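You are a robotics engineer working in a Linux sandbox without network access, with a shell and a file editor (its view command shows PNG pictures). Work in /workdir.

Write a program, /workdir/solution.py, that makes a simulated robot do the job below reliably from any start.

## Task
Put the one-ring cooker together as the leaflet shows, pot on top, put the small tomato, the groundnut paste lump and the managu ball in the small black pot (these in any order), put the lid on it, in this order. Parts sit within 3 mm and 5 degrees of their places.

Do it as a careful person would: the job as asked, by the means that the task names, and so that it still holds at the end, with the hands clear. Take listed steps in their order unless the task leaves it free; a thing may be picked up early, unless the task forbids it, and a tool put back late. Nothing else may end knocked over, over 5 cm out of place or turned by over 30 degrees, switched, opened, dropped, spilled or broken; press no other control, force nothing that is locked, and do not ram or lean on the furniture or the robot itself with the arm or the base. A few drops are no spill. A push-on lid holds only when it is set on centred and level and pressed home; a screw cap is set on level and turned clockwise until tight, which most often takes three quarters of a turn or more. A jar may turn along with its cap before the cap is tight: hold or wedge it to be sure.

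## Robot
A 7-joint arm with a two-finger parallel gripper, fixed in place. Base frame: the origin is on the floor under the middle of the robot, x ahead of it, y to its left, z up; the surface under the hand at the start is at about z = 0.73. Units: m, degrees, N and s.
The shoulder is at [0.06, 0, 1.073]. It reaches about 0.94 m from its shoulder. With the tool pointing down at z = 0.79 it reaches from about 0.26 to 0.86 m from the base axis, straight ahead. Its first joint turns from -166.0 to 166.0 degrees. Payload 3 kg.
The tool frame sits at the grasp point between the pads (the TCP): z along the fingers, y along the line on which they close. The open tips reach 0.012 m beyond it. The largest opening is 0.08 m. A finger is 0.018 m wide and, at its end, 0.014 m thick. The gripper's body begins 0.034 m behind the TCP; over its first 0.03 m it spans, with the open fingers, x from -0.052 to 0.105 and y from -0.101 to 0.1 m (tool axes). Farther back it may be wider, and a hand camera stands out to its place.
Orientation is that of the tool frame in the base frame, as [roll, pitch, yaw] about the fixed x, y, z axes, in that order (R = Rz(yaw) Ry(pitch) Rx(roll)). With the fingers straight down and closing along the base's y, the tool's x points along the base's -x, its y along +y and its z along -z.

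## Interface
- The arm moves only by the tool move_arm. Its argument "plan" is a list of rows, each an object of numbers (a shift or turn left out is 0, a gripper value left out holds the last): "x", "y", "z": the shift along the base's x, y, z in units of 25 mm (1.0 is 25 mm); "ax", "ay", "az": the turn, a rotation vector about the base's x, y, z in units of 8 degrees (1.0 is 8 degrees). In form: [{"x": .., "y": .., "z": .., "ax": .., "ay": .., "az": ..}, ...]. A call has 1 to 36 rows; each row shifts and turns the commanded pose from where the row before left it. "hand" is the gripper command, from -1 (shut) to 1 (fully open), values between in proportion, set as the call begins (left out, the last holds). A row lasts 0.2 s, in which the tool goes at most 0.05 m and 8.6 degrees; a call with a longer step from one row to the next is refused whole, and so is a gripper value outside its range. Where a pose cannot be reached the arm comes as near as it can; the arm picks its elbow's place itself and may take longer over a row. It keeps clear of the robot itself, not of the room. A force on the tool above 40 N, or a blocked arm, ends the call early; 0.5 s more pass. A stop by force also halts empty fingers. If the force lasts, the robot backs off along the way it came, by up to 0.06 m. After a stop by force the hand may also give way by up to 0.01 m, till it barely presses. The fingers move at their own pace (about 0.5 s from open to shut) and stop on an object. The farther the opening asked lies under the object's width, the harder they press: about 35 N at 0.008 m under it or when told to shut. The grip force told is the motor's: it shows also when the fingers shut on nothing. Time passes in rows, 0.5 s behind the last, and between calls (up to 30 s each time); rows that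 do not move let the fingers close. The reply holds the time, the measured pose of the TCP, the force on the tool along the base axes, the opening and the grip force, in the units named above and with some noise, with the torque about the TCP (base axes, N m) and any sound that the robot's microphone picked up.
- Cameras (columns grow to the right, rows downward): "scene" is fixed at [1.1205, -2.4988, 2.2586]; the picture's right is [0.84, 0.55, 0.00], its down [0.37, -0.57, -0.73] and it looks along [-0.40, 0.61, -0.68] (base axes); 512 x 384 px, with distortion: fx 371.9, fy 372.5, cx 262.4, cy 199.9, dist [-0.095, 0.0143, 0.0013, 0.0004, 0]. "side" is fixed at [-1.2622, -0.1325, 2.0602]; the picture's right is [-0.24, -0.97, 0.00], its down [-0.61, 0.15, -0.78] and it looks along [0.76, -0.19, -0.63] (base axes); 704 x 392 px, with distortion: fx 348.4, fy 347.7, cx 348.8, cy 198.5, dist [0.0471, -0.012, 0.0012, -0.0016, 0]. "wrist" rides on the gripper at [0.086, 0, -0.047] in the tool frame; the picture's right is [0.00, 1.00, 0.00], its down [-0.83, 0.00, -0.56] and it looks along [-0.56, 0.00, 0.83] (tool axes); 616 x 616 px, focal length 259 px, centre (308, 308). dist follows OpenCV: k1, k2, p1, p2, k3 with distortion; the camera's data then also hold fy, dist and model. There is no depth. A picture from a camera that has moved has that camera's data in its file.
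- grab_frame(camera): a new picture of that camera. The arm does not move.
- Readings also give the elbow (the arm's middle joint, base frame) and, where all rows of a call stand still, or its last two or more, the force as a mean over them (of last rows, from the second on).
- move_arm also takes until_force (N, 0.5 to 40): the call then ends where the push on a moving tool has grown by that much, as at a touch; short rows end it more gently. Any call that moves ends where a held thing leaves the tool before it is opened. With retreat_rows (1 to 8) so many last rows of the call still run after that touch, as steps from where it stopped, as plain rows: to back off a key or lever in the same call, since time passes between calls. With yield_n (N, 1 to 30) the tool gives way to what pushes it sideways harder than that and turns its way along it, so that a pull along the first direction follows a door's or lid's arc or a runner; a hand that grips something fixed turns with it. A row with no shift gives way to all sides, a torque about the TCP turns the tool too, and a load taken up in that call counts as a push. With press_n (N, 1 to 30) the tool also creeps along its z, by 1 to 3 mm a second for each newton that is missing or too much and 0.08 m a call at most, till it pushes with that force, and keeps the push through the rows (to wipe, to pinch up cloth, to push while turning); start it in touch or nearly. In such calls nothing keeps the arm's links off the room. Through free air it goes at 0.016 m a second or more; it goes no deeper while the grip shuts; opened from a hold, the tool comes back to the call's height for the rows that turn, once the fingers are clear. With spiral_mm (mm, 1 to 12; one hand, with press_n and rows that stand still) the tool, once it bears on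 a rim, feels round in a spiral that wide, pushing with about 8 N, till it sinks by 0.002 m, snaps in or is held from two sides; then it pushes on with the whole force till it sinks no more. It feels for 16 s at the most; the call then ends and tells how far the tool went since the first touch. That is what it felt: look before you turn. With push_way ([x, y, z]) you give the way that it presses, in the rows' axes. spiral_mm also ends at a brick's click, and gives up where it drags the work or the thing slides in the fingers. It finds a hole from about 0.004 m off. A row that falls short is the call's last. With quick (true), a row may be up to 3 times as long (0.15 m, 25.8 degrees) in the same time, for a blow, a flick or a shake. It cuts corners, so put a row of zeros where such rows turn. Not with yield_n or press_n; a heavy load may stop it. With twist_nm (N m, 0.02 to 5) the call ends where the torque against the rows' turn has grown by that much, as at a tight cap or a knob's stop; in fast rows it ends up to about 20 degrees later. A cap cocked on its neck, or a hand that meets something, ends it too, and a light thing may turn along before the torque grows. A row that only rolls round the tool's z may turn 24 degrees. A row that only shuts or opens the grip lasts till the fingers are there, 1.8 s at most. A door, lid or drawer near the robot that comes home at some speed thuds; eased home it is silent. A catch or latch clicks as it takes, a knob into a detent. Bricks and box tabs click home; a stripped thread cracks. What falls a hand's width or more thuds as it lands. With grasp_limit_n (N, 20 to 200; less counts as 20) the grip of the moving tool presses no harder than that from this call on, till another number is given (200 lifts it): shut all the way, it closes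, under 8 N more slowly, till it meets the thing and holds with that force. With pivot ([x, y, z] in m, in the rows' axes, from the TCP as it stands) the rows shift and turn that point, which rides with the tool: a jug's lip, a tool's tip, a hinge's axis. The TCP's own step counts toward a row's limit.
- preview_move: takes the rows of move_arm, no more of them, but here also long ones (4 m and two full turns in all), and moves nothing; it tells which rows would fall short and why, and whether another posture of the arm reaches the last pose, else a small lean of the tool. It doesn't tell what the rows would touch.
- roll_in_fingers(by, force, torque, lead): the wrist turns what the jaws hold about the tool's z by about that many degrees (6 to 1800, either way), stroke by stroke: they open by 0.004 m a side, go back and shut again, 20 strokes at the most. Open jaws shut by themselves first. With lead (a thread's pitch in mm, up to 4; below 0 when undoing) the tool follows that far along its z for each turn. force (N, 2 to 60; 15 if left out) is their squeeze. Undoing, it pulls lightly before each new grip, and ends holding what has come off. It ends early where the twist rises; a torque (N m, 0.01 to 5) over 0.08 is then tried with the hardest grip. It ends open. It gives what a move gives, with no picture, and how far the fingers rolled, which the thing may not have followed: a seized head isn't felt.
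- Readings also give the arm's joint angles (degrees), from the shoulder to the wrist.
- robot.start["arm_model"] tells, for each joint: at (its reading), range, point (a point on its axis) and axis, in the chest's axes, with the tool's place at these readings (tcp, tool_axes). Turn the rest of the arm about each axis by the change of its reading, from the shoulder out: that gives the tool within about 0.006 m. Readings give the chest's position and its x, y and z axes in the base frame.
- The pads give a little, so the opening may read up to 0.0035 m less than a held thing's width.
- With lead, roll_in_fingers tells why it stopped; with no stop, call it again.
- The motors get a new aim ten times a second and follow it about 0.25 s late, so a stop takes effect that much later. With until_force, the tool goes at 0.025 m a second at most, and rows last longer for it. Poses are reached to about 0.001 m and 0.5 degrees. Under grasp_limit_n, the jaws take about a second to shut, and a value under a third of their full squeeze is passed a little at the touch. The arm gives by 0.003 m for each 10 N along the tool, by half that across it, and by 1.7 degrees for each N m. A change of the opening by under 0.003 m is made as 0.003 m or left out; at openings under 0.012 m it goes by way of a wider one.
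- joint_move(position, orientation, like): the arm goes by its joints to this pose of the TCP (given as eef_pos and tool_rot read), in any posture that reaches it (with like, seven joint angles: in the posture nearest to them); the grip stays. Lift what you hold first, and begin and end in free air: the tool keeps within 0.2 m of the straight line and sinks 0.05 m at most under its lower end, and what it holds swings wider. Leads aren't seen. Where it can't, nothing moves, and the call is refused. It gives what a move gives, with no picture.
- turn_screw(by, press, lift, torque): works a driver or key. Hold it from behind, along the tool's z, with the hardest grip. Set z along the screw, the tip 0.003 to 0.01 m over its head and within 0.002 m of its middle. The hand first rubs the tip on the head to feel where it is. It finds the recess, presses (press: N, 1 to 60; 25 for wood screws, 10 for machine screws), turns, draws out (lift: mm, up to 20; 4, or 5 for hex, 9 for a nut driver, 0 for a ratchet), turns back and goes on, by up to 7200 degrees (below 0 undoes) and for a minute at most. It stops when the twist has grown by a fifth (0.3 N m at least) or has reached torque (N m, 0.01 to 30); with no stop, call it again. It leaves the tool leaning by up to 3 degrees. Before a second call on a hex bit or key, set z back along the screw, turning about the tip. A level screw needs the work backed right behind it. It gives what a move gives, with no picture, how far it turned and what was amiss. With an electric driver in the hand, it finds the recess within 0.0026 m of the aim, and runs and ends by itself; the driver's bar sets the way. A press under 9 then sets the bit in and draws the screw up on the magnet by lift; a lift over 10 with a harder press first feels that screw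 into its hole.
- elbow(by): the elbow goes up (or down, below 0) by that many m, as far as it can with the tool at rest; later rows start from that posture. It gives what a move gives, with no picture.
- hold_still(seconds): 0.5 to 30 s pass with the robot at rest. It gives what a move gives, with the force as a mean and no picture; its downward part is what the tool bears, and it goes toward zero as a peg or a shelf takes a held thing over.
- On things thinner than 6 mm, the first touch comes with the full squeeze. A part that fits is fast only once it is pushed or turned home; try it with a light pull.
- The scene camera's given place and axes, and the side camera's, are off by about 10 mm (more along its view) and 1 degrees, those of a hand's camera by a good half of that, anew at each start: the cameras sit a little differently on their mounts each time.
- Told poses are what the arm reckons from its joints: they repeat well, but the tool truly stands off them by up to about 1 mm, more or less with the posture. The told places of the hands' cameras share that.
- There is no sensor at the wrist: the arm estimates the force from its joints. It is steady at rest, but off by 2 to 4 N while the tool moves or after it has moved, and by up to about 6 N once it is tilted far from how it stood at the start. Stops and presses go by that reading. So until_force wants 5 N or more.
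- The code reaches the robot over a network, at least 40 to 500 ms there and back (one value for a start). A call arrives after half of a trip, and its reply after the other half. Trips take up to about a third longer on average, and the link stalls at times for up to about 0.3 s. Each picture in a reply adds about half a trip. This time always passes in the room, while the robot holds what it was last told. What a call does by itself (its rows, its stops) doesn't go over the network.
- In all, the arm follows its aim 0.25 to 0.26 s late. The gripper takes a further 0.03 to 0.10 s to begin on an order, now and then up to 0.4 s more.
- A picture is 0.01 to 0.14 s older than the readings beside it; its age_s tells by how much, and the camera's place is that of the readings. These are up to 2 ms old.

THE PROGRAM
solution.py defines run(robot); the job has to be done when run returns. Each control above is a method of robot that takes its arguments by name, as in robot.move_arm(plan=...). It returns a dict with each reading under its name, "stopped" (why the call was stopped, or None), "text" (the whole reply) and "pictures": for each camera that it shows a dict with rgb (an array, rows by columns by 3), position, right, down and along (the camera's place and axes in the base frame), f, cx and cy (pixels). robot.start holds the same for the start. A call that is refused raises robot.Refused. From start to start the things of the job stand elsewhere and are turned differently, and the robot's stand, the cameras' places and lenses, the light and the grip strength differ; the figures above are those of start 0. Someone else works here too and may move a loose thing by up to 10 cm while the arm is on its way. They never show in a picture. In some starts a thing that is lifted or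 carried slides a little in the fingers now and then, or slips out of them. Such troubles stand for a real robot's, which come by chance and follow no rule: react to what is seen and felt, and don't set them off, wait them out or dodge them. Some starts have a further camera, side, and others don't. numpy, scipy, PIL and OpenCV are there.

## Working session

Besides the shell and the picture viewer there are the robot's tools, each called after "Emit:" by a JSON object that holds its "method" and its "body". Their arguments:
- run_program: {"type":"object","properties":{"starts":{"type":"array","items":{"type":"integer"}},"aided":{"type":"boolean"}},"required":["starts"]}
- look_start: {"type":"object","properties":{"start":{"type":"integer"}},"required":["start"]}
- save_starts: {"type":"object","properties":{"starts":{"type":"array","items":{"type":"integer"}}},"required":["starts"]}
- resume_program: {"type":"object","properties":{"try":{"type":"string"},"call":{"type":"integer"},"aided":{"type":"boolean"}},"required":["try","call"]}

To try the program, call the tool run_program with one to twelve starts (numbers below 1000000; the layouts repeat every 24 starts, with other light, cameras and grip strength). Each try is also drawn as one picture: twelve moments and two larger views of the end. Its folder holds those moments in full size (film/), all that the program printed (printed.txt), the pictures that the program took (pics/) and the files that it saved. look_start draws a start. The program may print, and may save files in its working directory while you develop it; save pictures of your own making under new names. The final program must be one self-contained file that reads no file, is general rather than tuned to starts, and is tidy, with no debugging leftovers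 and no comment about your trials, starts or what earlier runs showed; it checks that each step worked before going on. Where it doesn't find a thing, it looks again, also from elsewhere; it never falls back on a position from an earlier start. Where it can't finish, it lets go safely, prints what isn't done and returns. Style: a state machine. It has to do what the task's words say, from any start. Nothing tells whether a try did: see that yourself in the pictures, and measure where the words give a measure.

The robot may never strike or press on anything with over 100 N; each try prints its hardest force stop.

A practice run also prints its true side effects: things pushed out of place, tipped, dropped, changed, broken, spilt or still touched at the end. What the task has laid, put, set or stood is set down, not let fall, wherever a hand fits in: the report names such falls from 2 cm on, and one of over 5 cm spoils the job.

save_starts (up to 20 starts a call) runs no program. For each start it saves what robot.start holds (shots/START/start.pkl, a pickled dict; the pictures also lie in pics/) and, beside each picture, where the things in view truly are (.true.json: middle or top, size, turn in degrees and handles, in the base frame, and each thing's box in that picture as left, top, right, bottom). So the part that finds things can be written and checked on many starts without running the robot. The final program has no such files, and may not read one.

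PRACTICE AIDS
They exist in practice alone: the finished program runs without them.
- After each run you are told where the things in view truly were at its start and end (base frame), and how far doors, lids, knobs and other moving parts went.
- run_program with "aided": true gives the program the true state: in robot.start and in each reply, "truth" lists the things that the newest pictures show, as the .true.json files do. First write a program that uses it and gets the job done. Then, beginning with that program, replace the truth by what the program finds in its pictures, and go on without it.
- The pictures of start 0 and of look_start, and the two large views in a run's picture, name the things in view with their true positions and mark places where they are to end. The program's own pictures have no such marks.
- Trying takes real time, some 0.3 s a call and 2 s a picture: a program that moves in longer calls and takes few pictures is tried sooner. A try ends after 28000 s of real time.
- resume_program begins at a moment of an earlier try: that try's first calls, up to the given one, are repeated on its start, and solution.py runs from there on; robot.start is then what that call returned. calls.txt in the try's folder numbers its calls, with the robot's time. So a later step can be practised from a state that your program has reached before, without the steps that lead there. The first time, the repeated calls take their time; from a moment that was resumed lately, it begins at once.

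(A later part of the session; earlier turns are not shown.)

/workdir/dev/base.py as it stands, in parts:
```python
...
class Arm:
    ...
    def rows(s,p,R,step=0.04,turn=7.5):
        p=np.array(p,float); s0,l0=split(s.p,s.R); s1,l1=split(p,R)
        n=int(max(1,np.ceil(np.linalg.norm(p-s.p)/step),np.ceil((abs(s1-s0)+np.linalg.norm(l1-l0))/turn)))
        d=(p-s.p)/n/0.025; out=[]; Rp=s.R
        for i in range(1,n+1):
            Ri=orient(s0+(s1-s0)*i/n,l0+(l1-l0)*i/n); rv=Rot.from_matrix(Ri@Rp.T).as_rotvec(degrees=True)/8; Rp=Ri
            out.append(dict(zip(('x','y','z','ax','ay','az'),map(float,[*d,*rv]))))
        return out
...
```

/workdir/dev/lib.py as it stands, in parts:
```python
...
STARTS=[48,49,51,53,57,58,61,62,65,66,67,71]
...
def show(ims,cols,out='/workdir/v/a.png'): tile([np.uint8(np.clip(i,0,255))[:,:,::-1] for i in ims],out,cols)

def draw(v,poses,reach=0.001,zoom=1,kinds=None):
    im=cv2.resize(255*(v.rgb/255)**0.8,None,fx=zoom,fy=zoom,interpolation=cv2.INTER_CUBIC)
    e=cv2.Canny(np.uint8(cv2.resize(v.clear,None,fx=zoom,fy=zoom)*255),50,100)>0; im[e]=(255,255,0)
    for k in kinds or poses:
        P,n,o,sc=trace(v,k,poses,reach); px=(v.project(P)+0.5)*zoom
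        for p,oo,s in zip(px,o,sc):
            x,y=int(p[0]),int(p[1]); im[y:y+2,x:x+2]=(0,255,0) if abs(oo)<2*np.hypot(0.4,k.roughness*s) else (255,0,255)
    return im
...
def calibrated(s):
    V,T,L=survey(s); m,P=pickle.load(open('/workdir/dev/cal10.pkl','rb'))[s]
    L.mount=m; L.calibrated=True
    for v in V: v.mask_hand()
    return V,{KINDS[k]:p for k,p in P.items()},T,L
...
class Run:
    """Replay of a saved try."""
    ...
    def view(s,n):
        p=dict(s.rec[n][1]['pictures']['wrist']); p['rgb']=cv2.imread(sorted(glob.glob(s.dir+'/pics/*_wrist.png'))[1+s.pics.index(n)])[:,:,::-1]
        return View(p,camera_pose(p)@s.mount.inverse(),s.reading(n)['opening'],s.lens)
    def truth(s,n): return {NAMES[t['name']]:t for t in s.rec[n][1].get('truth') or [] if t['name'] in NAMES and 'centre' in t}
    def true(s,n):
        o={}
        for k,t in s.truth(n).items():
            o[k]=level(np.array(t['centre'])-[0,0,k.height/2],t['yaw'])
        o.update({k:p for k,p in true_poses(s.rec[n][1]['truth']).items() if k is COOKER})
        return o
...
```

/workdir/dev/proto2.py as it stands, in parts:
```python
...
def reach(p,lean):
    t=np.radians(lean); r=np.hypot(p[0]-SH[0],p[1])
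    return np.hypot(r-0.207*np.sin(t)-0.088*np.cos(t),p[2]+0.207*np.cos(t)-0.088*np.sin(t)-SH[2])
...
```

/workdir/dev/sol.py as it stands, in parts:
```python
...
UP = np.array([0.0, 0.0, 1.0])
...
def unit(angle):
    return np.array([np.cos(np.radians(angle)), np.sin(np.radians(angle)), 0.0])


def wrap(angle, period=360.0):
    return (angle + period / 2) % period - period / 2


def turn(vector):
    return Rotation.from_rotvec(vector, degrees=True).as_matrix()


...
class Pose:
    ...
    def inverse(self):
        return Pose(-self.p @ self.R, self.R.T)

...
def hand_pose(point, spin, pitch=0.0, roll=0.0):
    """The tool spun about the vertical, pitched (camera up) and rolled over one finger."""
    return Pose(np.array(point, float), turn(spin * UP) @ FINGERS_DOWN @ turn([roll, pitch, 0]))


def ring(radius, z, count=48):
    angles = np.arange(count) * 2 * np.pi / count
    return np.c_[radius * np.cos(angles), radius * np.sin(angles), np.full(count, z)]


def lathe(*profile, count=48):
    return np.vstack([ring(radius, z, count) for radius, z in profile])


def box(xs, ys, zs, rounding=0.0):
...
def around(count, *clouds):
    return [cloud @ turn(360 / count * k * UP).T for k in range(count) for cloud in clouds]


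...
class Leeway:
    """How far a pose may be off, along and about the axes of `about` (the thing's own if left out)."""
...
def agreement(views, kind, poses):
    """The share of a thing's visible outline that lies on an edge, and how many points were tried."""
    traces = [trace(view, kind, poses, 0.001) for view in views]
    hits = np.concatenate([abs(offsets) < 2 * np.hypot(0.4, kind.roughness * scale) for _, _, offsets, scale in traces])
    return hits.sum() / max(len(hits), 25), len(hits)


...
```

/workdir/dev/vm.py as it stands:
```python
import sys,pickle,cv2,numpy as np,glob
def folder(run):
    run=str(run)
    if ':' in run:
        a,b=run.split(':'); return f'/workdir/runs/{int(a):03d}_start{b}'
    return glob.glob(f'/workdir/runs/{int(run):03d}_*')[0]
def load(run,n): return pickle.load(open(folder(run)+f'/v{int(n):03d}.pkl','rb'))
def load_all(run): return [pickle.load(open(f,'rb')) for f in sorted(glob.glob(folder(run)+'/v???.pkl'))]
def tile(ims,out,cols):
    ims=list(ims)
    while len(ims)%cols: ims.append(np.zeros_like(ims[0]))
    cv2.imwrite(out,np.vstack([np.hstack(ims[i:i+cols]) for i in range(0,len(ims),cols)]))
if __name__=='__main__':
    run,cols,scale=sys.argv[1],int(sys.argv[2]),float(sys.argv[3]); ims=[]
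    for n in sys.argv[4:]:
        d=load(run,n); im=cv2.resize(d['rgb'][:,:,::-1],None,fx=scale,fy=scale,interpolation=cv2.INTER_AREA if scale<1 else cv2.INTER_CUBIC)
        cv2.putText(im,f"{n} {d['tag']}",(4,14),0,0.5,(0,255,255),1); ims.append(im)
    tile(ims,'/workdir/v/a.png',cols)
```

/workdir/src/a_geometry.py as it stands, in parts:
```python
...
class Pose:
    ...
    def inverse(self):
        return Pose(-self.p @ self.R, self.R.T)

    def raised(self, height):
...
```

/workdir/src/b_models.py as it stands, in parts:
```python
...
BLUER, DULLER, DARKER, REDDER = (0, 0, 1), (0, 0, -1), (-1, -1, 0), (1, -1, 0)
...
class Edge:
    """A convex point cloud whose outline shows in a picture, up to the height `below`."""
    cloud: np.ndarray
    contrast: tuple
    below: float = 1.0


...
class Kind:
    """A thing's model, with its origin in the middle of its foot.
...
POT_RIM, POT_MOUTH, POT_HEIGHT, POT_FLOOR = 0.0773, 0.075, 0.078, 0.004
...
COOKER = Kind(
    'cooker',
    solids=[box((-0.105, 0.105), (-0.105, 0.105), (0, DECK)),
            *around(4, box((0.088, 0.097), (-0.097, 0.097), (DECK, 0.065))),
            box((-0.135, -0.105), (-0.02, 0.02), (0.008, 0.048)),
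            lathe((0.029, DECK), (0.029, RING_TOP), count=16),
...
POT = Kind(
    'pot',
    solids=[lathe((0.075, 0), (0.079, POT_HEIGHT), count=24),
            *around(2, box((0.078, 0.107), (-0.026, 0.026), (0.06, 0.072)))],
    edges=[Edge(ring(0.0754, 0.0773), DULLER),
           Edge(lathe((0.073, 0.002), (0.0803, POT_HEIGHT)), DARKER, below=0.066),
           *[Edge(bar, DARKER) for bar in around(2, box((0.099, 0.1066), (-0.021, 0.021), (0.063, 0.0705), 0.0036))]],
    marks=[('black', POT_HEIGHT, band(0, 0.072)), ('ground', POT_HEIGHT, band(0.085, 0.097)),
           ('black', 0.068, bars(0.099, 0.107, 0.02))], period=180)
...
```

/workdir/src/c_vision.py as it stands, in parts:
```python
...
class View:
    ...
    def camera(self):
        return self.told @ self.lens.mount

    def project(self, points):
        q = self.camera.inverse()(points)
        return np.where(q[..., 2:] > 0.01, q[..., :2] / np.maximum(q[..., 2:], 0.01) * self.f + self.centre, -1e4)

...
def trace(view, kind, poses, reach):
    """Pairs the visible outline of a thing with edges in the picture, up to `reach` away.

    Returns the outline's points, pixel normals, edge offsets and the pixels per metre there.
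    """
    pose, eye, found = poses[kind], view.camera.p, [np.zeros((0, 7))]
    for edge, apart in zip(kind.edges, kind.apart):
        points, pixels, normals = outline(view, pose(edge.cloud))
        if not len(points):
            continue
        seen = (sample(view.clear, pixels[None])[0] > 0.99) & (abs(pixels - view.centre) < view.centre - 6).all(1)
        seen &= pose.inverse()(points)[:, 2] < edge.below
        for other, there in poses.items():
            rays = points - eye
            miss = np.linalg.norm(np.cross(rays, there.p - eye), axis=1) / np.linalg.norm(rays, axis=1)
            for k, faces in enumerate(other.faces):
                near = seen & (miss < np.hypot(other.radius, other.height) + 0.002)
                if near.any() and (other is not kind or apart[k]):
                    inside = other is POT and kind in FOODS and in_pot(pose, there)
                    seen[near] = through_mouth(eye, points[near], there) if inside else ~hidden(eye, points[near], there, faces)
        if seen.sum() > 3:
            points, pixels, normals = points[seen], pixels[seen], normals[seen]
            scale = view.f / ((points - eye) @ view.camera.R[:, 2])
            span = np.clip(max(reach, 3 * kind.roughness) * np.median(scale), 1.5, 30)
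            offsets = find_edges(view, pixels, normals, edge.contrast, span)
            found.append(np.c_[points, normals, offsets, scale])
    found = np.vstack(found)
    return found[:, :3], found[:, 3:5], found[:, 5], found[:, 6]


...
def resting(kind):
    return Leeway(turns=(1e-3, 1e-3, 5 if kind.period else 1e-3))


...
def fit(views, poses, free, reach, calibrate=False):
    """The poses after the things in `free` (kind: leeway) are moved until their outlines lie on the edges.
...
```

View /workdir/v/a.png

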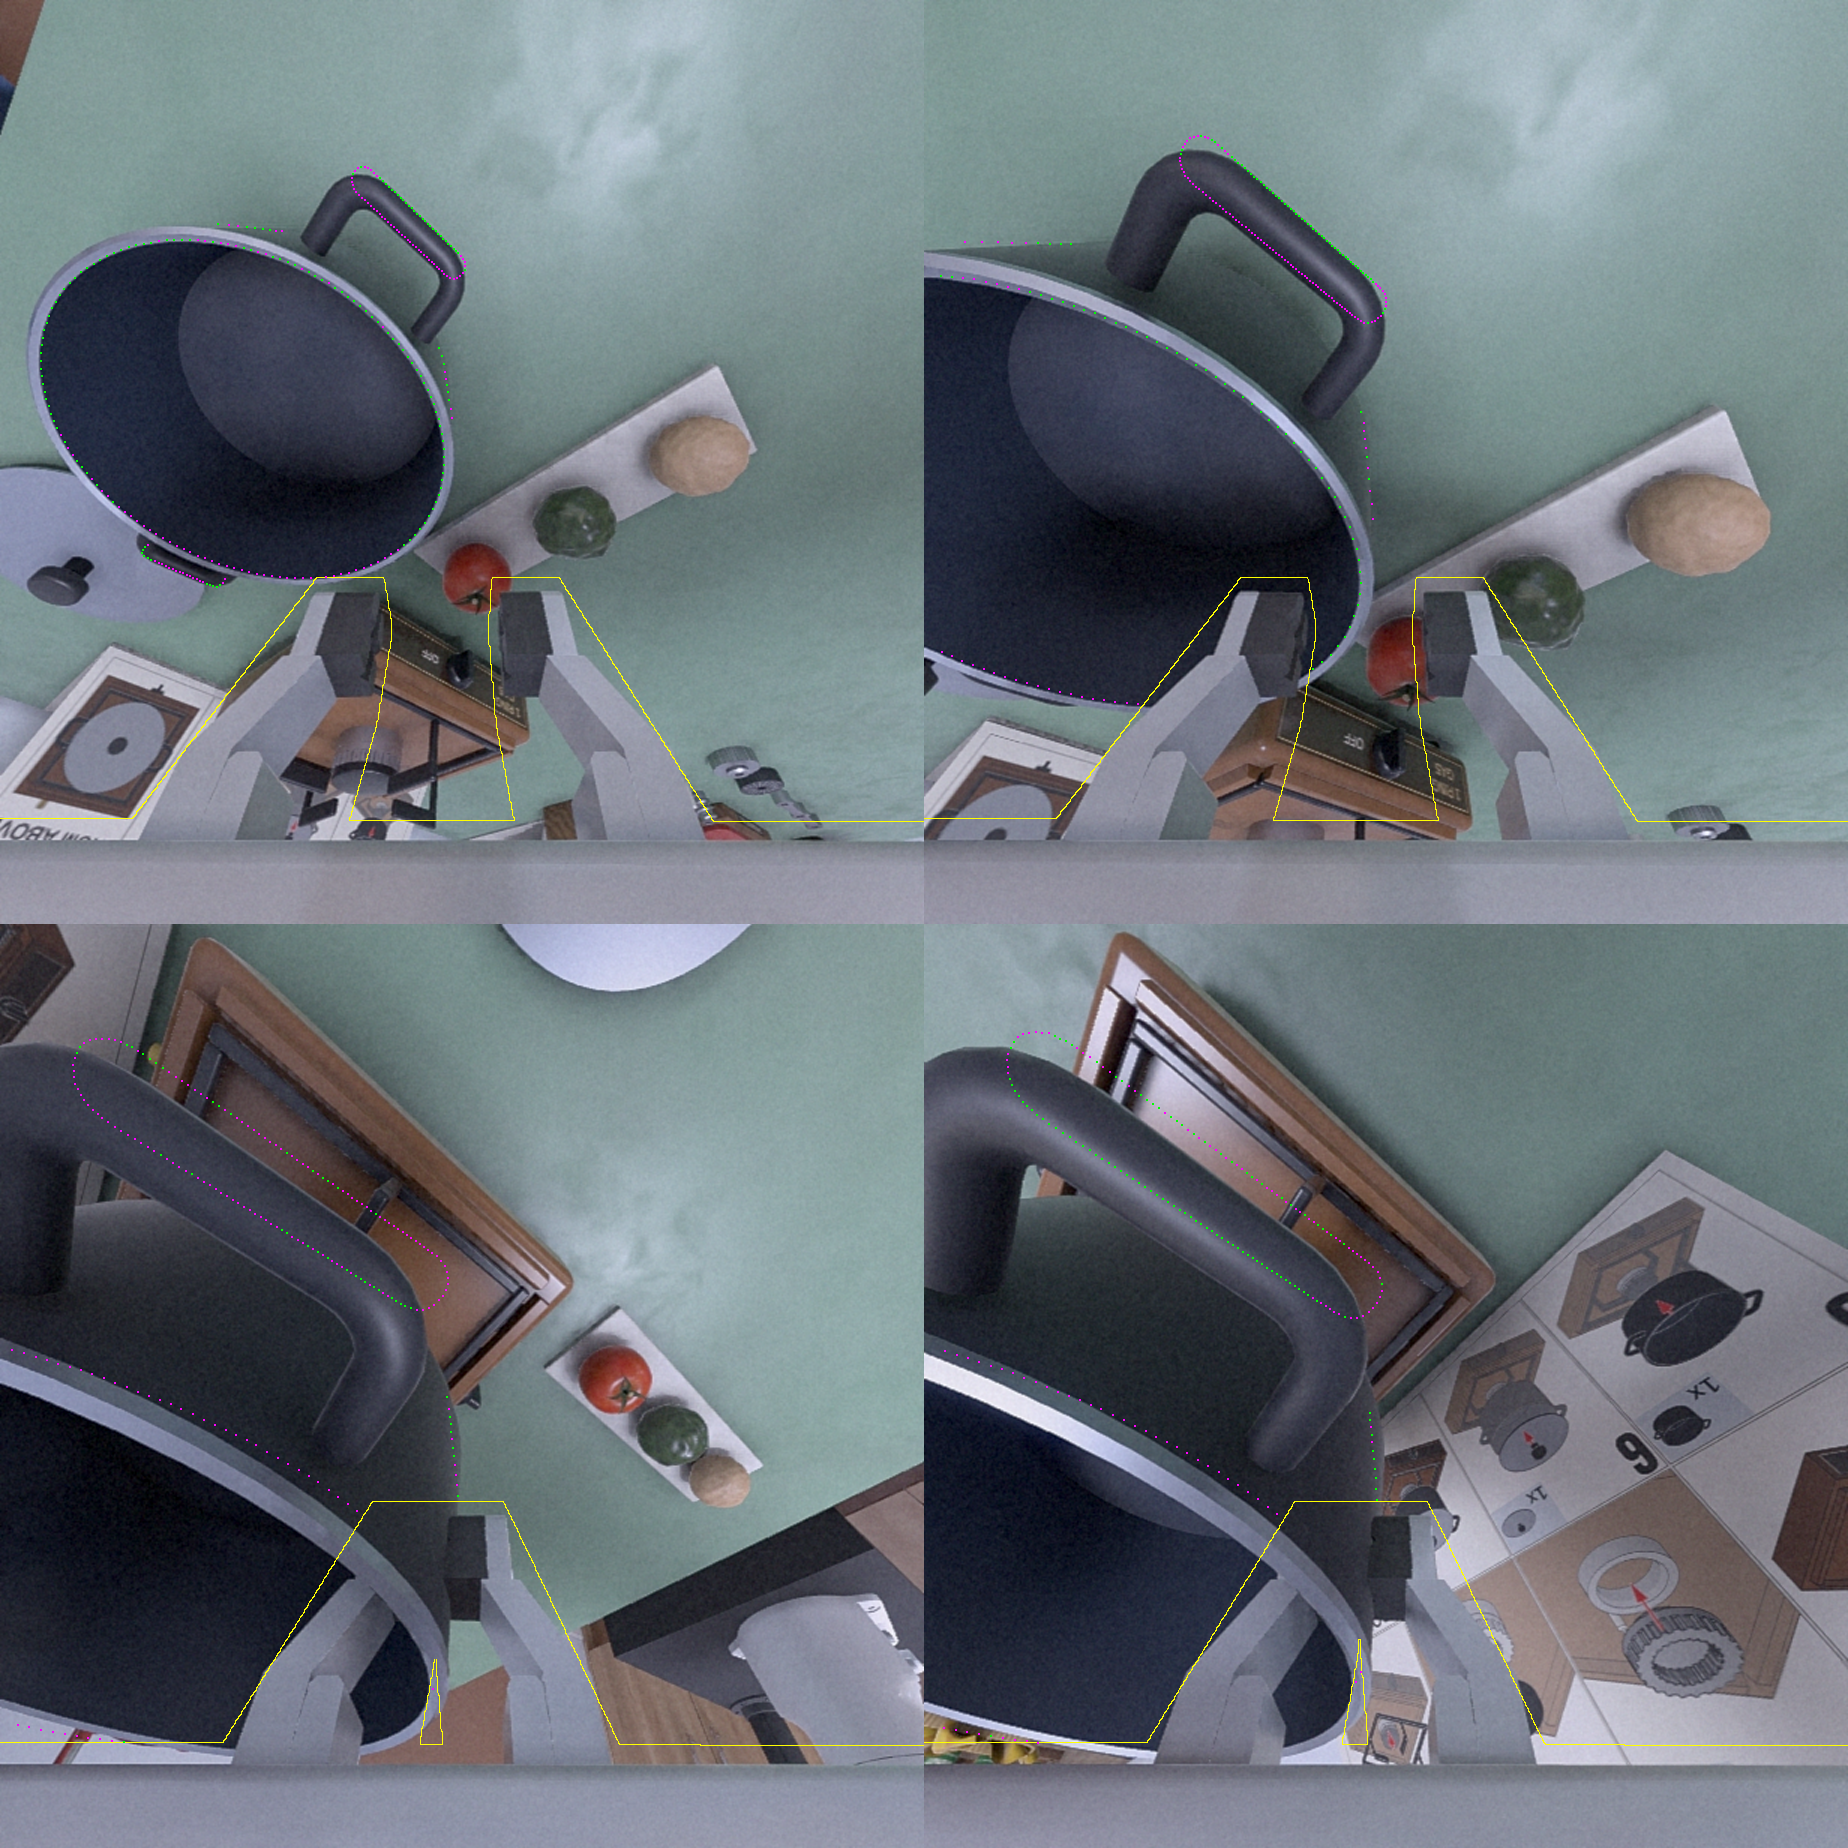

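```bash
cd /workdir; python3 - <<'E'
def sub(f,a,b):
    s=open(f).read(); assert s.count(a)==1,(f,a,s.count(a)); open(f,'w').write(s.replace(a,b))
sub('src/b_models.py','''    """A convex point cloud whose outline shows in a picture, up to the height `below`."""
    cloud: np.ndarray
    contrast: tuple
    below: float = 1.0
''','''    """A convex point cloud whose outline shows in a picture, as far as it lies between two levels along `axis`."""
    cloud: np.ndarray
    contrast: tuple
    levels: tuple = (-1.0, 1.0)
    axis: tuple = (0, 0, 1)


def tube(start, end, radius, contrast):
    """The two long sides of a round bar."""
    start, end = np.array(start), np.array(end)
    axis = (end - start) / np.linalg.norm(end - start)
    section = Rotation.align_vectors([axis], [UP])[0].apply(ring(radius, 0, 24))
    return Edge(np.vstack([start + section, end + section]), contrast, (start @ axis + 1e-4, end @ axis - 1e-4), axis)
''')
sub('src/b_models.py',"DARKER, below=0.066)","DARKER, (-1, 0.066))")
sub('src/c_vision.py',"        seen &= pose.inverse()(points)[:, 2] < edge.below\n","        seen &= np.digitize(pose.inverse()(points) @ edge.axis, edge.levels) == 1\n")
E
cd dev; cat > shape.py <<'E'
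from lib import *
def shape_fit(make,x0,D,old,leeway=None,iters=8,reach=(0.002,0.002,0.0015,0.001,0.001,0.001,0.001,0.001),prior=0.003):
    """D: list of [views, poses]; pose of old kind refitted each round."""
    x=np.array(x0,float)
    for it in range(iters):
        k=make(*x); rows=[];res=[]
        ks=[make(*(x+1e-4*np.eye(len(x))[i])) for i in range(len(x))]
        for di,d in enumerate(D):
            V,P=d[:2]; Q={(k if kk is old else kk):p for kk,p in P.items()}
            lee=(d[2] if len(d)>2 else resting(k))
            Q=fit(V,Q,{k:lee},reach[it]); P[old]=Q[k]
            for v in V:
                for ei,e in enumerate(k.edges):
                    k1=Kind.__new__(Kind); k1.__dict__.update(k.__dict__); k1.edges=[e]; k1.apart=[k.apart[ei]]
                    Q1={(k1 if kk is k else kk):p for kk,p in Q.items()}
                    pts,n,o,sc=trace(v,k1,Q1,reach[it]); m=np.isfinite(o)
                    if not m.any(): continue
                    pts,n,o,sc=pts[m],n[m],o[m],sc[m]
                    sup=lambda kk:(v.project(Q[k](kk.edges[ei].cloud))@n.T).max(0)
                    s0=sup(k); J=np.array([(sup(kk)-s0)/1e-4 for kk in ks]).T
                    noise=np.hypot(0.4,0.0003*sc); w=1/noise/(1+(o/noise/2)**2)
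                    q=v.camera.inverse()(pts); slope=np.c_[n,-(n*q[:,:2]).sum(1)/q[:,2]]*sc[:,None]; pull=slope@v.camera.R.T@Q[k].R
                    A=np.zeros((len(o),6*len(D))); A[:,6*di:6*di+6]=np.c_[pull,np.cross(Q[k].inverse()(pts),pull)]
                    rows.append(np.c_[J,A]*w[:,None]); res.append((ei,o*w,o/sc))
        A=np.vstack(rows); b=np.concatenate([r[1] for r in res])
        st=np.concatenate([np.full(len(x),prior**-2)]+[(d[2] if len(d)>2 else resting(k)).stiffness for d in D])
        step=np.linalg.solve(A.T@A+np.diag(st),A.T@b); x+=step[:len(x)]
    print(np.round(x*1000,2).tolist())
    for ei in range(len(k.edges)):
        r=[r[2] for r in res if r[0]==ei]
        if r: r=np.concatenate(r)*1000; print('  edge',ei,len(r),np.percentile(r,[10,50,90]).round(2))
    return make(*x)
E
cat > t_a.py <<'E'
from shape import *
r=Run('16:75')
def make(rr,rz,b0,b1,rb,zb,rt,y0,z0,y1,z1):
    E=[Edge(ring(rr,rz),DULLER),Edge(lathe((b0,0.002),(b1,POT_HEIGHT)),DARKER,(-1,0.066))]
    for sx in (1,-1):
        E.append(tube((sx*rb,-0.011,zb),(sx*rb,0.011,zb),rt,DARKER))
        for sy in (1,-1): E.append(tube((sx*0.083,sy*y0,z0),(sx*0.096,sy*y1,z1),rt,DARKER))
    return Kind('pot',POT.solids,E,POT.marks,180)
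D=[]
for ns in ((101,103),(117,119,121,123)):
    P=dict(r.poses); P.update(r.true(ns[0])); P={k:p for k,p in P.items() if k in (POT,COOKER)}
    D.append([[r.view(n) for n in ns],P])
for s in STARTS[:6]:
    V,P,T,L=calibrated(s); D.append([[v for v in V if v.tag in('near','far','close')],{k:P[k] for k in (POT,COOKER)}])
k=shape_fit(make,[0.0754,0.0773,0.073,0.0803,0.102,0.066,0.0045,0.024,0.062,0.022,0.065],D,POT)
ims=[]
for d in D[:2]:
    print(d[1][POT].p,d[1][POT].yaw)
    for v in d[0][:2] if d is D[0] else d[0][2:]: ims.append(draw(v,{k:d[1][POT]},0.001,1,[k]))
show(ims,2)
E
python3 t_a.py
```

```text
[75.54, 77.49, 72.66, 81.01, 102.97, 66.84, 4.25, 15.69, 59.41, 28.14, 69.7]
  edge 0 3647 [-0.82 -0.02  0.7 ]
  edge 1 1404 [-0.93  0.03  1.63]
  edge 2 399 [-0.6   0.    0.28]
  edge 3 182 [-2.25 -0.04  1.82]
  edge 4 149 [-2.64 -0.06  2.23]
  edge 5 384 [-0.62 -0.02  0.37]
  edge 6 145 [-2.78 -0.44  2.07]
  edge 7 174 [-2.01  0.07  2.14]
[ 0.53669432 -0.25467895  0.73000919] -173.63067953621237
[ 0.74504273 -0.01404699  0.83401556] -82.25105823435659
```

View /workdir/v/a.png

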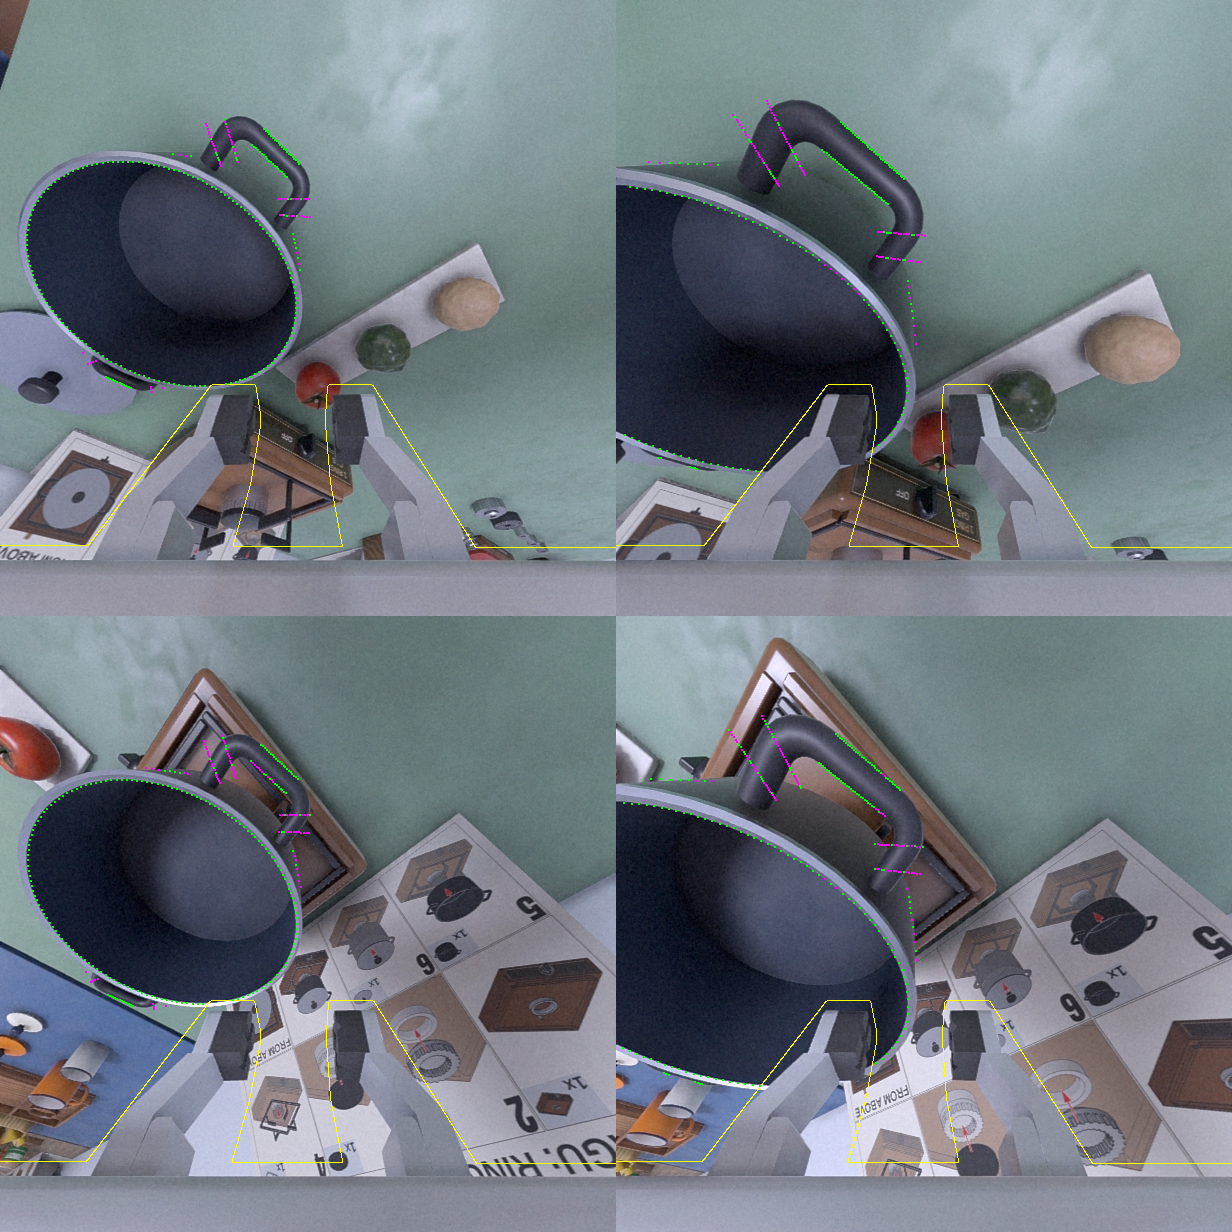

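```bash
cd /workdir/dev; cat > t_a.py <<'E'
from shape import *
r=Run('16:75')
def mk(dy,dz):
  def make(rr,rz,b0,b1,rb,zb,rt,y0,z0):
    E=[Edge(ring(rr,rz),DULLER),Edge(lathe((b0,0.002),(b1,POT_HEIGHT)),DARKER,(-1,0.066))]
    for sx in (1,-1):
        E.append(tube((sx*rb,-0.011,zb),(sx*rb,0.011,zb),rt,DARKER))
        for sy in (1,-1): E.append(tube((sx*0.083,sy*(y0+dy),z0-dz),(sx*0.095,sy*(y0-dy),z0+dz),rt,DARKER))
    return Kind('pot',POT.solids,E,POT.marks,180)
  return make
D=[]
for ns in ((101,103),(117,119,121,123)):
    P=dict(r.poses); P.update(r.true(ns[0])); P={k:p for k,p in P.items() if k in (POT,COOKER)}
    D.append([[r.view(n) for n in ns],P])
for s in STARTS[:3]:
    V,P,T,L=calibrated(s); D.append([[v for v in V if v.tag in('near','far','close')],{k:P[k] for k in (POT,COOKER)}])
for dy,dz in ((0,0),(0.0005,0),(0,0.001),(0.0005,0.001),(0.001,0.0005)):
    print(dy,dz); k=shape_fit(mk(dy,dz),[0.0755,0.0775,0.0727,0.081,0.103,0.0668,0.00425,0.0225,0.066],D,POT,iters=5)
ims=[]
for d in D[:2]:
    print(d[1][POT].p,d[1][POT].yaw)
    for v in d[0][1:2] if d is D[0] else d[0][3:]: ims.append(draw(v,{k:d[1][POT]},0.001,1.5,[k])[100:600,:600])
show(ims,2)
E
python3 t_a.py | grep -v "edge [0125]"
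```

```text
0 0
[75.53, 77.6, 72.65, 81.14, 102.95, 66.88, 4.28, 21.55, 66.08]
  edge 3 121 [-0.56  0.01  0.59]
  edge 4 116 [-0.47  0.01  0.75]
  edge 6 96 [-0.7  -0.16  0.15]
  edge 7 105 [-0.45  0.01  0.44]
0.0005 0
[75.53, 77.6, 72.65, 81.13, 102.95, 66.88, 4.28, 21.55, 66.02]
  edge 3 118 [-0.47 -0.01  0.52]
  edge 4 113 [-0.33  0.03  0.71]
  edge 6 92 [-0.72 -0.13  0.18]
  edge 7 100 [-0.5   0.    0.32]
0 0.001
[75.39, 77.92, 72.51, 81.15, 102.8, 67.74, 4.69, 21.99, 63.98]
0.0005 0.001Traceback (most recent call last):
  File "/workdir/dev/t_a.py", line 18, in <module>
    print(dy,dz); k=shape_fit(mk(dy,dz),[0.0755,0.0775,0.0727,0.081,0.103,0.0668,0.00425,0.0225,0.066],D,POT,iters=5)
                    ~~~~~~~~~^^^^^^^^^^^^^^^^^^^^^^^^^^^^^^^^^^^^^^^^^^^^^^^^^^^^^^^^^^^^^^^^^^^^^^^^^^^^^^^^^^^^^^^^
  File "/workdir/dev/shape.py", line 25, in shape_fit
    A=np.vstack(rows); b=np.concatenate([r[1] for r in res])
    return _nx.concatenate(arrs, 0, dtype=dtype, casting=casting)
           ~~~~~~~~~~~~~~~^^^^^^^^^^^^^^^^^^^^^^^^^^^^^^^^^^^^^^^
ValueError: need at least one array to concatenate
```

View /workdir/v/a.png

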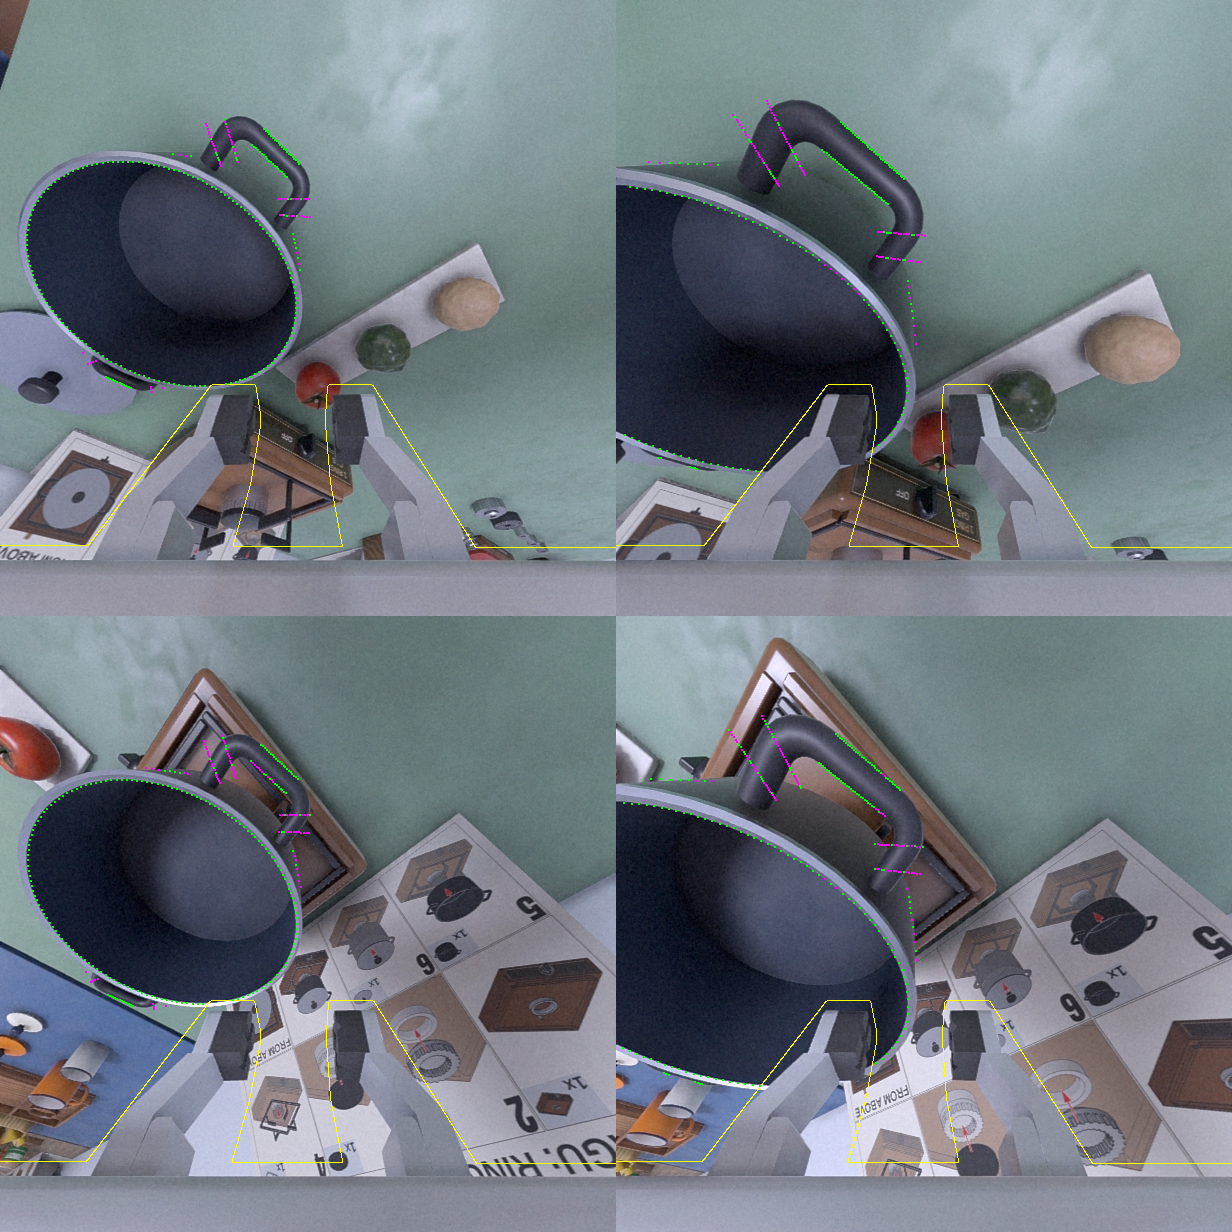

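```bash
cd /workdir; python3 - <<'E'
def sub(f,a,b):
    s=open(f).read(); assert s.count(a)==1,(f,a,s.count(a)); open(f,'w').write(s.replace(a,b))
sub('src/a_geometry.py',"        return Pose(-self.p @ self.R, self.R.T)\n","        back = np.linalg.inv(self.R)\n        return Pose(-back @ self.p, back)\n")
E
cat > dev/ed.py <<'E'
def sub(f,a,b):
    f='/workdir/'+f; s=open(f).read(); assert s.count(a)==1,(f,a,s.count(a)); open(f,'w').write(s.replace(a,b))
E
cd dev; python3 t_a.py | grep -v "edge [0125]"
```

```text
0 0
[75.53, 77.6, 72.65, 81.14, 102.95, 66.88, 4.28, 21.55, 66.08]
  edge 3 121 [-0.56  0.01  0.59]
  edge 4 116 [-0.47  0.01  0.75]
  edge 6 96 [-0.7  -0.16  0.15]
  edge 7 105 [-0.45  0.01  0.44]
0.0005 0
[75.53, 77.6, 72.65, 81.13, 102.96, 66.88, 4.28, 21.54, 66.06]
  edge 3 118 [-0.42 -0.    0.51]
  edge 4 113 [-0.4   0.02  0.89]
  edge 6 93 [-0.54 -0.15  0.17]
  edge 7 101 [-0.49  0.01  0.32]
0 0.001
[75.53, 77.6, 72.65, 81.12, 102.96, 66.88, 4.27, 21.56, 66.16]
  edge 3 122 [-0.54  0.02  0.8 ]
  edge 4 118 [-0.56  0.02  0.91]
  edge 6 88 [-0.74 -0.17  0.2 ]
  edge 7 113 [-0.74 -0.08  0.55]
0.0005 0.001
[75.53, 77.59, 72.65, 81.12, 102.95, 66.87, 4.28, 21.55, 66.04]
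  edge 3 115 [-0.44 -0.02  0.4 ]
  edge 4 111 [-0.48  0.02  0.85]
  edge 6 88 [-0.82 -0.09  0.25]
  edge 7 108 [-0.55  0.03  0.23]
0.001 0.0005
[75.53, 77.59, 72.65, 81.12, 102.96, 66.88, 4.27, 21.61, 65.92]
  edge 3 116 [-0.72 -0.01  0.77]
  edge 4 112 [-0.56  0.06  0.84]
  edge 6 93 [-0.93 -0.2   0.5 ]
  edge 7 100 [-0.51 -0.07  0.63]
[ 0.53664484 -0.25465885  0.73003165] -173.3986706014835
[ 0.74501504 -0.01401147  0.83403156] -82.59374923724752
```

```bash
cd /workdir/dev; python3 - <<'E'
from ed import sub
sub('src/b_models.py','''    edges=[Edge(ring(0.0754, 0.0773), DULLER),
           Edge(lathe((0.073, 0.002), (0.0803, POT_HEIGHT)), DARKER, (-1, 0.066)),
           *[Edge(bar, DARKER) for bar in around(2, box((0.099, 0.1066), (-0.021, 0.021), (0.063, 0.0705), 0.0036))]],
''','''    edges=[Edge(ring(0.0755, 0.0776, 96), DULLER),
           Edge(lathe((0.0727, 0.002), (0.081, POT_HEIGHT)), DARKER, (-1, 0.066)),
           *[tube((0.103 * x, -0.011, 0.0669), (0.103 * x, 0.011, 0.0669), 0.0043, DARKER) for x in (1, -1)],
           *[tube((0.083 * x, 0.0219 * y, 0.066), (0.095 * x, 0.0213 * y, 0.0664), 0.0043, DARKER)
             for x, y in product((1, -1), repeat=2)]],
''')
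E
cat > t_a.py <<'E'
from lib import *
r=Run('16:75'); ims=[]
def rv(p): return np.round(Rotation.from_matrix(p.R).as_rotvec(degrees=True),1)
for n,side in ((108,130),(110,130),(129,310),(133,310)):
    v=r.view(n); t=r.truth(n)[POT]
    hand=hand_pose(POT_RIM * unit(side) + (POT_HEIGHT - 0.018) * UP, side -90)
    g=hand.inverse(); rim=Pose(np.array([0,0,-0.018]))
    slid = Leeway((0.004, 0.001, 0.005), np.array([5, 6, 5]), v.tool)
    for a,b in product((0,5,-5),(0,5,-5)):
        P={POT:v.tool@rim@Pose(np.zeros(3),turn([a,0,b]))@rim.inverse()@g}
        Q=fit([v], fit([v], P, {POT: slid}, 0.006 + 0.08 * POT.radius), {POT: slid}, 0.003)
        d=v.tool.inverse()@Q[POT]@hand
        print(n,a,b,'%.2f/%d'%agreement([v],POT,Q),np.round((Q[POT]([0,0,0.039])-t['centre'])*1000,1),round(wrap(Q[POT].yaw-t['yaw'],180),1),round(Q[POT].tilt,1),t['tilt'],'|',np.round(d.p*1000,1),rv(d))
E
python3 t_a.py
```

```text
108 0 0 0.96/223 [-0.3 -0.3  0.3] -0.0 5.6 5 | [ 1.2  2.4 -1.1] [-5.8 -0.3 -5. ]
108 0 5 0.63/210 [14.8 -5.7 18.6] -12.8 5.5 5 | [-1.8 -2.1 -5. ] [ 5.1 -1.7  7.8]
108 0 -5 0.98/224 [-0.4 -0.3  0.3] -0.0 5.6 5 | [ 1.2  2.5 -1.1] [-5.8 -0.3 -5. ]
108 5 0 0.95/222 [ 0.5 -0.2  0.1] -0.5 5.3 5 | [ 1.   1.9 -0.7] [-5.5 -0.1 -4.6]
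108 5 5 0.65/213 [14.8 -5.3 19.9] -12.8 6.3 5 | [-1.8 -2.1 -5.5] [ 5.7 -2.3  7.7]
108 5 -5 0.96/223 [ 0.5 -0.2  0.1] -0.5 5.3 5 | [ 1.   1.9 -0.7] [-5.5 -0.1 -4.6]
108 -5 0 0.96/224 [-0.5 -0.3  0.3] 0.0 5.6 5 | [ 1.2  2.5 -1.2] [-5.8 -0.3 -5.1]
108 -5 5 0.47/250 [  6.2 -10.    2.1] -10.5 9.0 5 | [-0.1  1.9 -7.3] [-9.  -1.9  5.4]
108 -5 -5 0.96/224 [-0.5 -0.3  0.3] 0.0 5.6 5 | [ 1.2  2.5 -1.2] [-5.8 -0.3 -5.1]
110 0 0 0.97/224 [-0.4 -0.3  0.3] 0.3 5.1 5 | [ 1.2  2.5 -1.2] [-5.9 -0.3 -5. ]
110 0 5 0.42/200 [16.1 -2.1 17.6] -13.6 11.6 5 | [-6.1 -7.2 -5.1] [ 4.  -0.4  8.5]
110 0 -5 0.97/224 [-0.4 -0.3  0.3] 0.4 5.1 5 | [ 1.2  2.5 -1.2] [-5.9 -0.3 -5.1]
110 5 0 0.98/222 [ 1.  -0.   0.2] -0.4 4.9 5 | [ 0.9  1.6 -0.4] [-5.4  0.  -4.3]
110 5 5 0.56/224 [ 20.4 -16.    6.8] -15.7 5.7 5 | [ 3.1 -2.  -0.9] [-0.3  6.4 10.4]
110 5 -5 0.97/223 [ 1.1 -0.   0.2] -0.5 4.9 5 | [ 0.8  1.6 -0.4] [-5.4  0.  -4.3]
110 -5 0 0.98/226 [-0.7 -0.4  0.3] 0.5 5.1 5 | [ 1.3  2.7 -1.3] [-5.9 -0.3 -5.2]
110 -5 5 0.46/251 [ 10.  -14.3   1.9] -12.2 6.6 5 | [ 1.8  1.9 -8.4] [-8.9 -0.5  7.6]
110 -5 -5 0.99/226 [-0.7 -0.4  0.3] 0.5 5.1 5 | [ 1.3  2.7 -1.3] [-5.9 -0.3 -5.2]
129 0 0 0.69/218 [1.  0.4 0.1] -0.4 4.9 5 | [-0.6  2.2 -0.9] [-5.1  0.2 -2.6]
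129 0 5 0.69/222 [-10.4   7.4   3.1] -8.7 4.4 5 | [-0.4 -1.   0.3] [-2.2  4.   5.6]
129 0 -5 0.70/219 [0.4 0.4 0.1] -0.8 4.9 5 | [-0.7  1.8 -0.7] [-5.   0.3 -2.2]
129 5 0 0.70/208 [-1.5 -1.6  3.3] -1.4 2.8 5 | [-1.3  0.1 -0.8] [-2.7 -1.2 -1.6]
129 5 5 0.57/221 [-12.8  10.4   5.1] -11.4 4.7 5 | [-0.3 -1.2 -0.6] [-1.5  4.6  8.3]
129 5 -5 0.65/205 [-2.2  0.3  0.1] 4.0 4.2 5 | [ 7.1 -0.5  0.2] [-4.3  0.6 -7. ]
129 -5 0 0.67/223 [-6.8  9.5  4. ] -7.2 4.7 5 | [ 1.1  2.6 -2.6] [-3.6  3.3  4.2]
129 -5 5 0.60/249 [-6.9  9.9  4.2] -10.1 4.8 5 | [-2.4  2.3 -2.6] [-3.6  3.4  7. ]
129 -5 -5 0.71/220 [1.2 0.5 0.1] -0.3 5.0 5 | [-0.5  2.3 -0.9] [-5.1  0.2 -2.7]
133 0 0 0.80/219 [ 0.2 -0.3 -0.2] -0.9 5.3 5 | [-0.5  1.9 -0.9] [-5.2 -0.2 -2.7]
133 0 5 0.74/218 [-2.  -0.3 -0.1] -2.3 4.3 5 | [-1.1  0.8  0.2] [-4.2  0.6 -1.3]
133 0 -5 0.82/220 [-1.4 -0.5 -0.5] -1.8 5.0 5 | [-0.8  0.7 -0.3] [-4.9 -0.2 -1.8]
133 5 0 0.81/220 [-1.4 -0.5 -0.5] -1.8 5.0 5 | [-0.8  0.7 -0.3] [-4.9 -0.2 -1.8]
133 5 5 0.65/221 [-12.8   8.7   3.9] -10.6 4.6 5 | [ 0.1 -1.2 -0.1] [-1.8  4.3  7. ]
133 5 -5 0.84/220 [-1.4 -0.5 -0.5] -1.8 5.0 5 | [-0.8  0.7 -0.3] [-4.9 -0.2 -1.8]
133 -5 0 0.79/220 [-5.4  6.5  3. ] -5.9 4.4 5 | [ 0.6  2.7 -2.2] [-3.8  2.2  2.3]
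133 -5 5 0.61/230 [-7.9  8.5  3.8] -9.7 4.5 5 | [-1.6  2.  -2.1] [-3.2  3.1  6.1]
133 -5 -5 0.81/220 [ 0.7 -0.2 -0.2] -0.7 5.3 5 | [-0.4  2.3 -1.1] [-5.3 -0.3 -2.9]
```

```bash
cd /workdir/dev; cat > t_b.py <<'E'
from lib import *
r=Run('16:75'); ims=[]
for n,side,a,b in ((129,310,-5,-5),(133,310,5,-5)):
    v=r.view(n); t=r.truth(n)[POT]
    hand=hand_pose(POT_RIM * unit(side) + (POT_HEIGHT - 0.018) * UP, side -90)
    g=hand.inverse(); rim=Pose(np.array([0,0,-0.018]))
    slid = Leeway((0.004, 0.001, 0.005), np.array([5, 6, 5]), v.tool)
    P={POT:v.tool@rim@Pose(np.zeros(3),turn([a,0,b]))@rim.inverse()@g}
    Q=fit([v], fit([v], P, {POT: slid}, 0.006 + 0.08 * POT.radius), {POT: slid}, 0.003)
    ims.append(draw(v,Q,0.001,1.5)[80:860,:620])
show(ims,2)
E
python3 t_b.py
```

```text
(no output)
```

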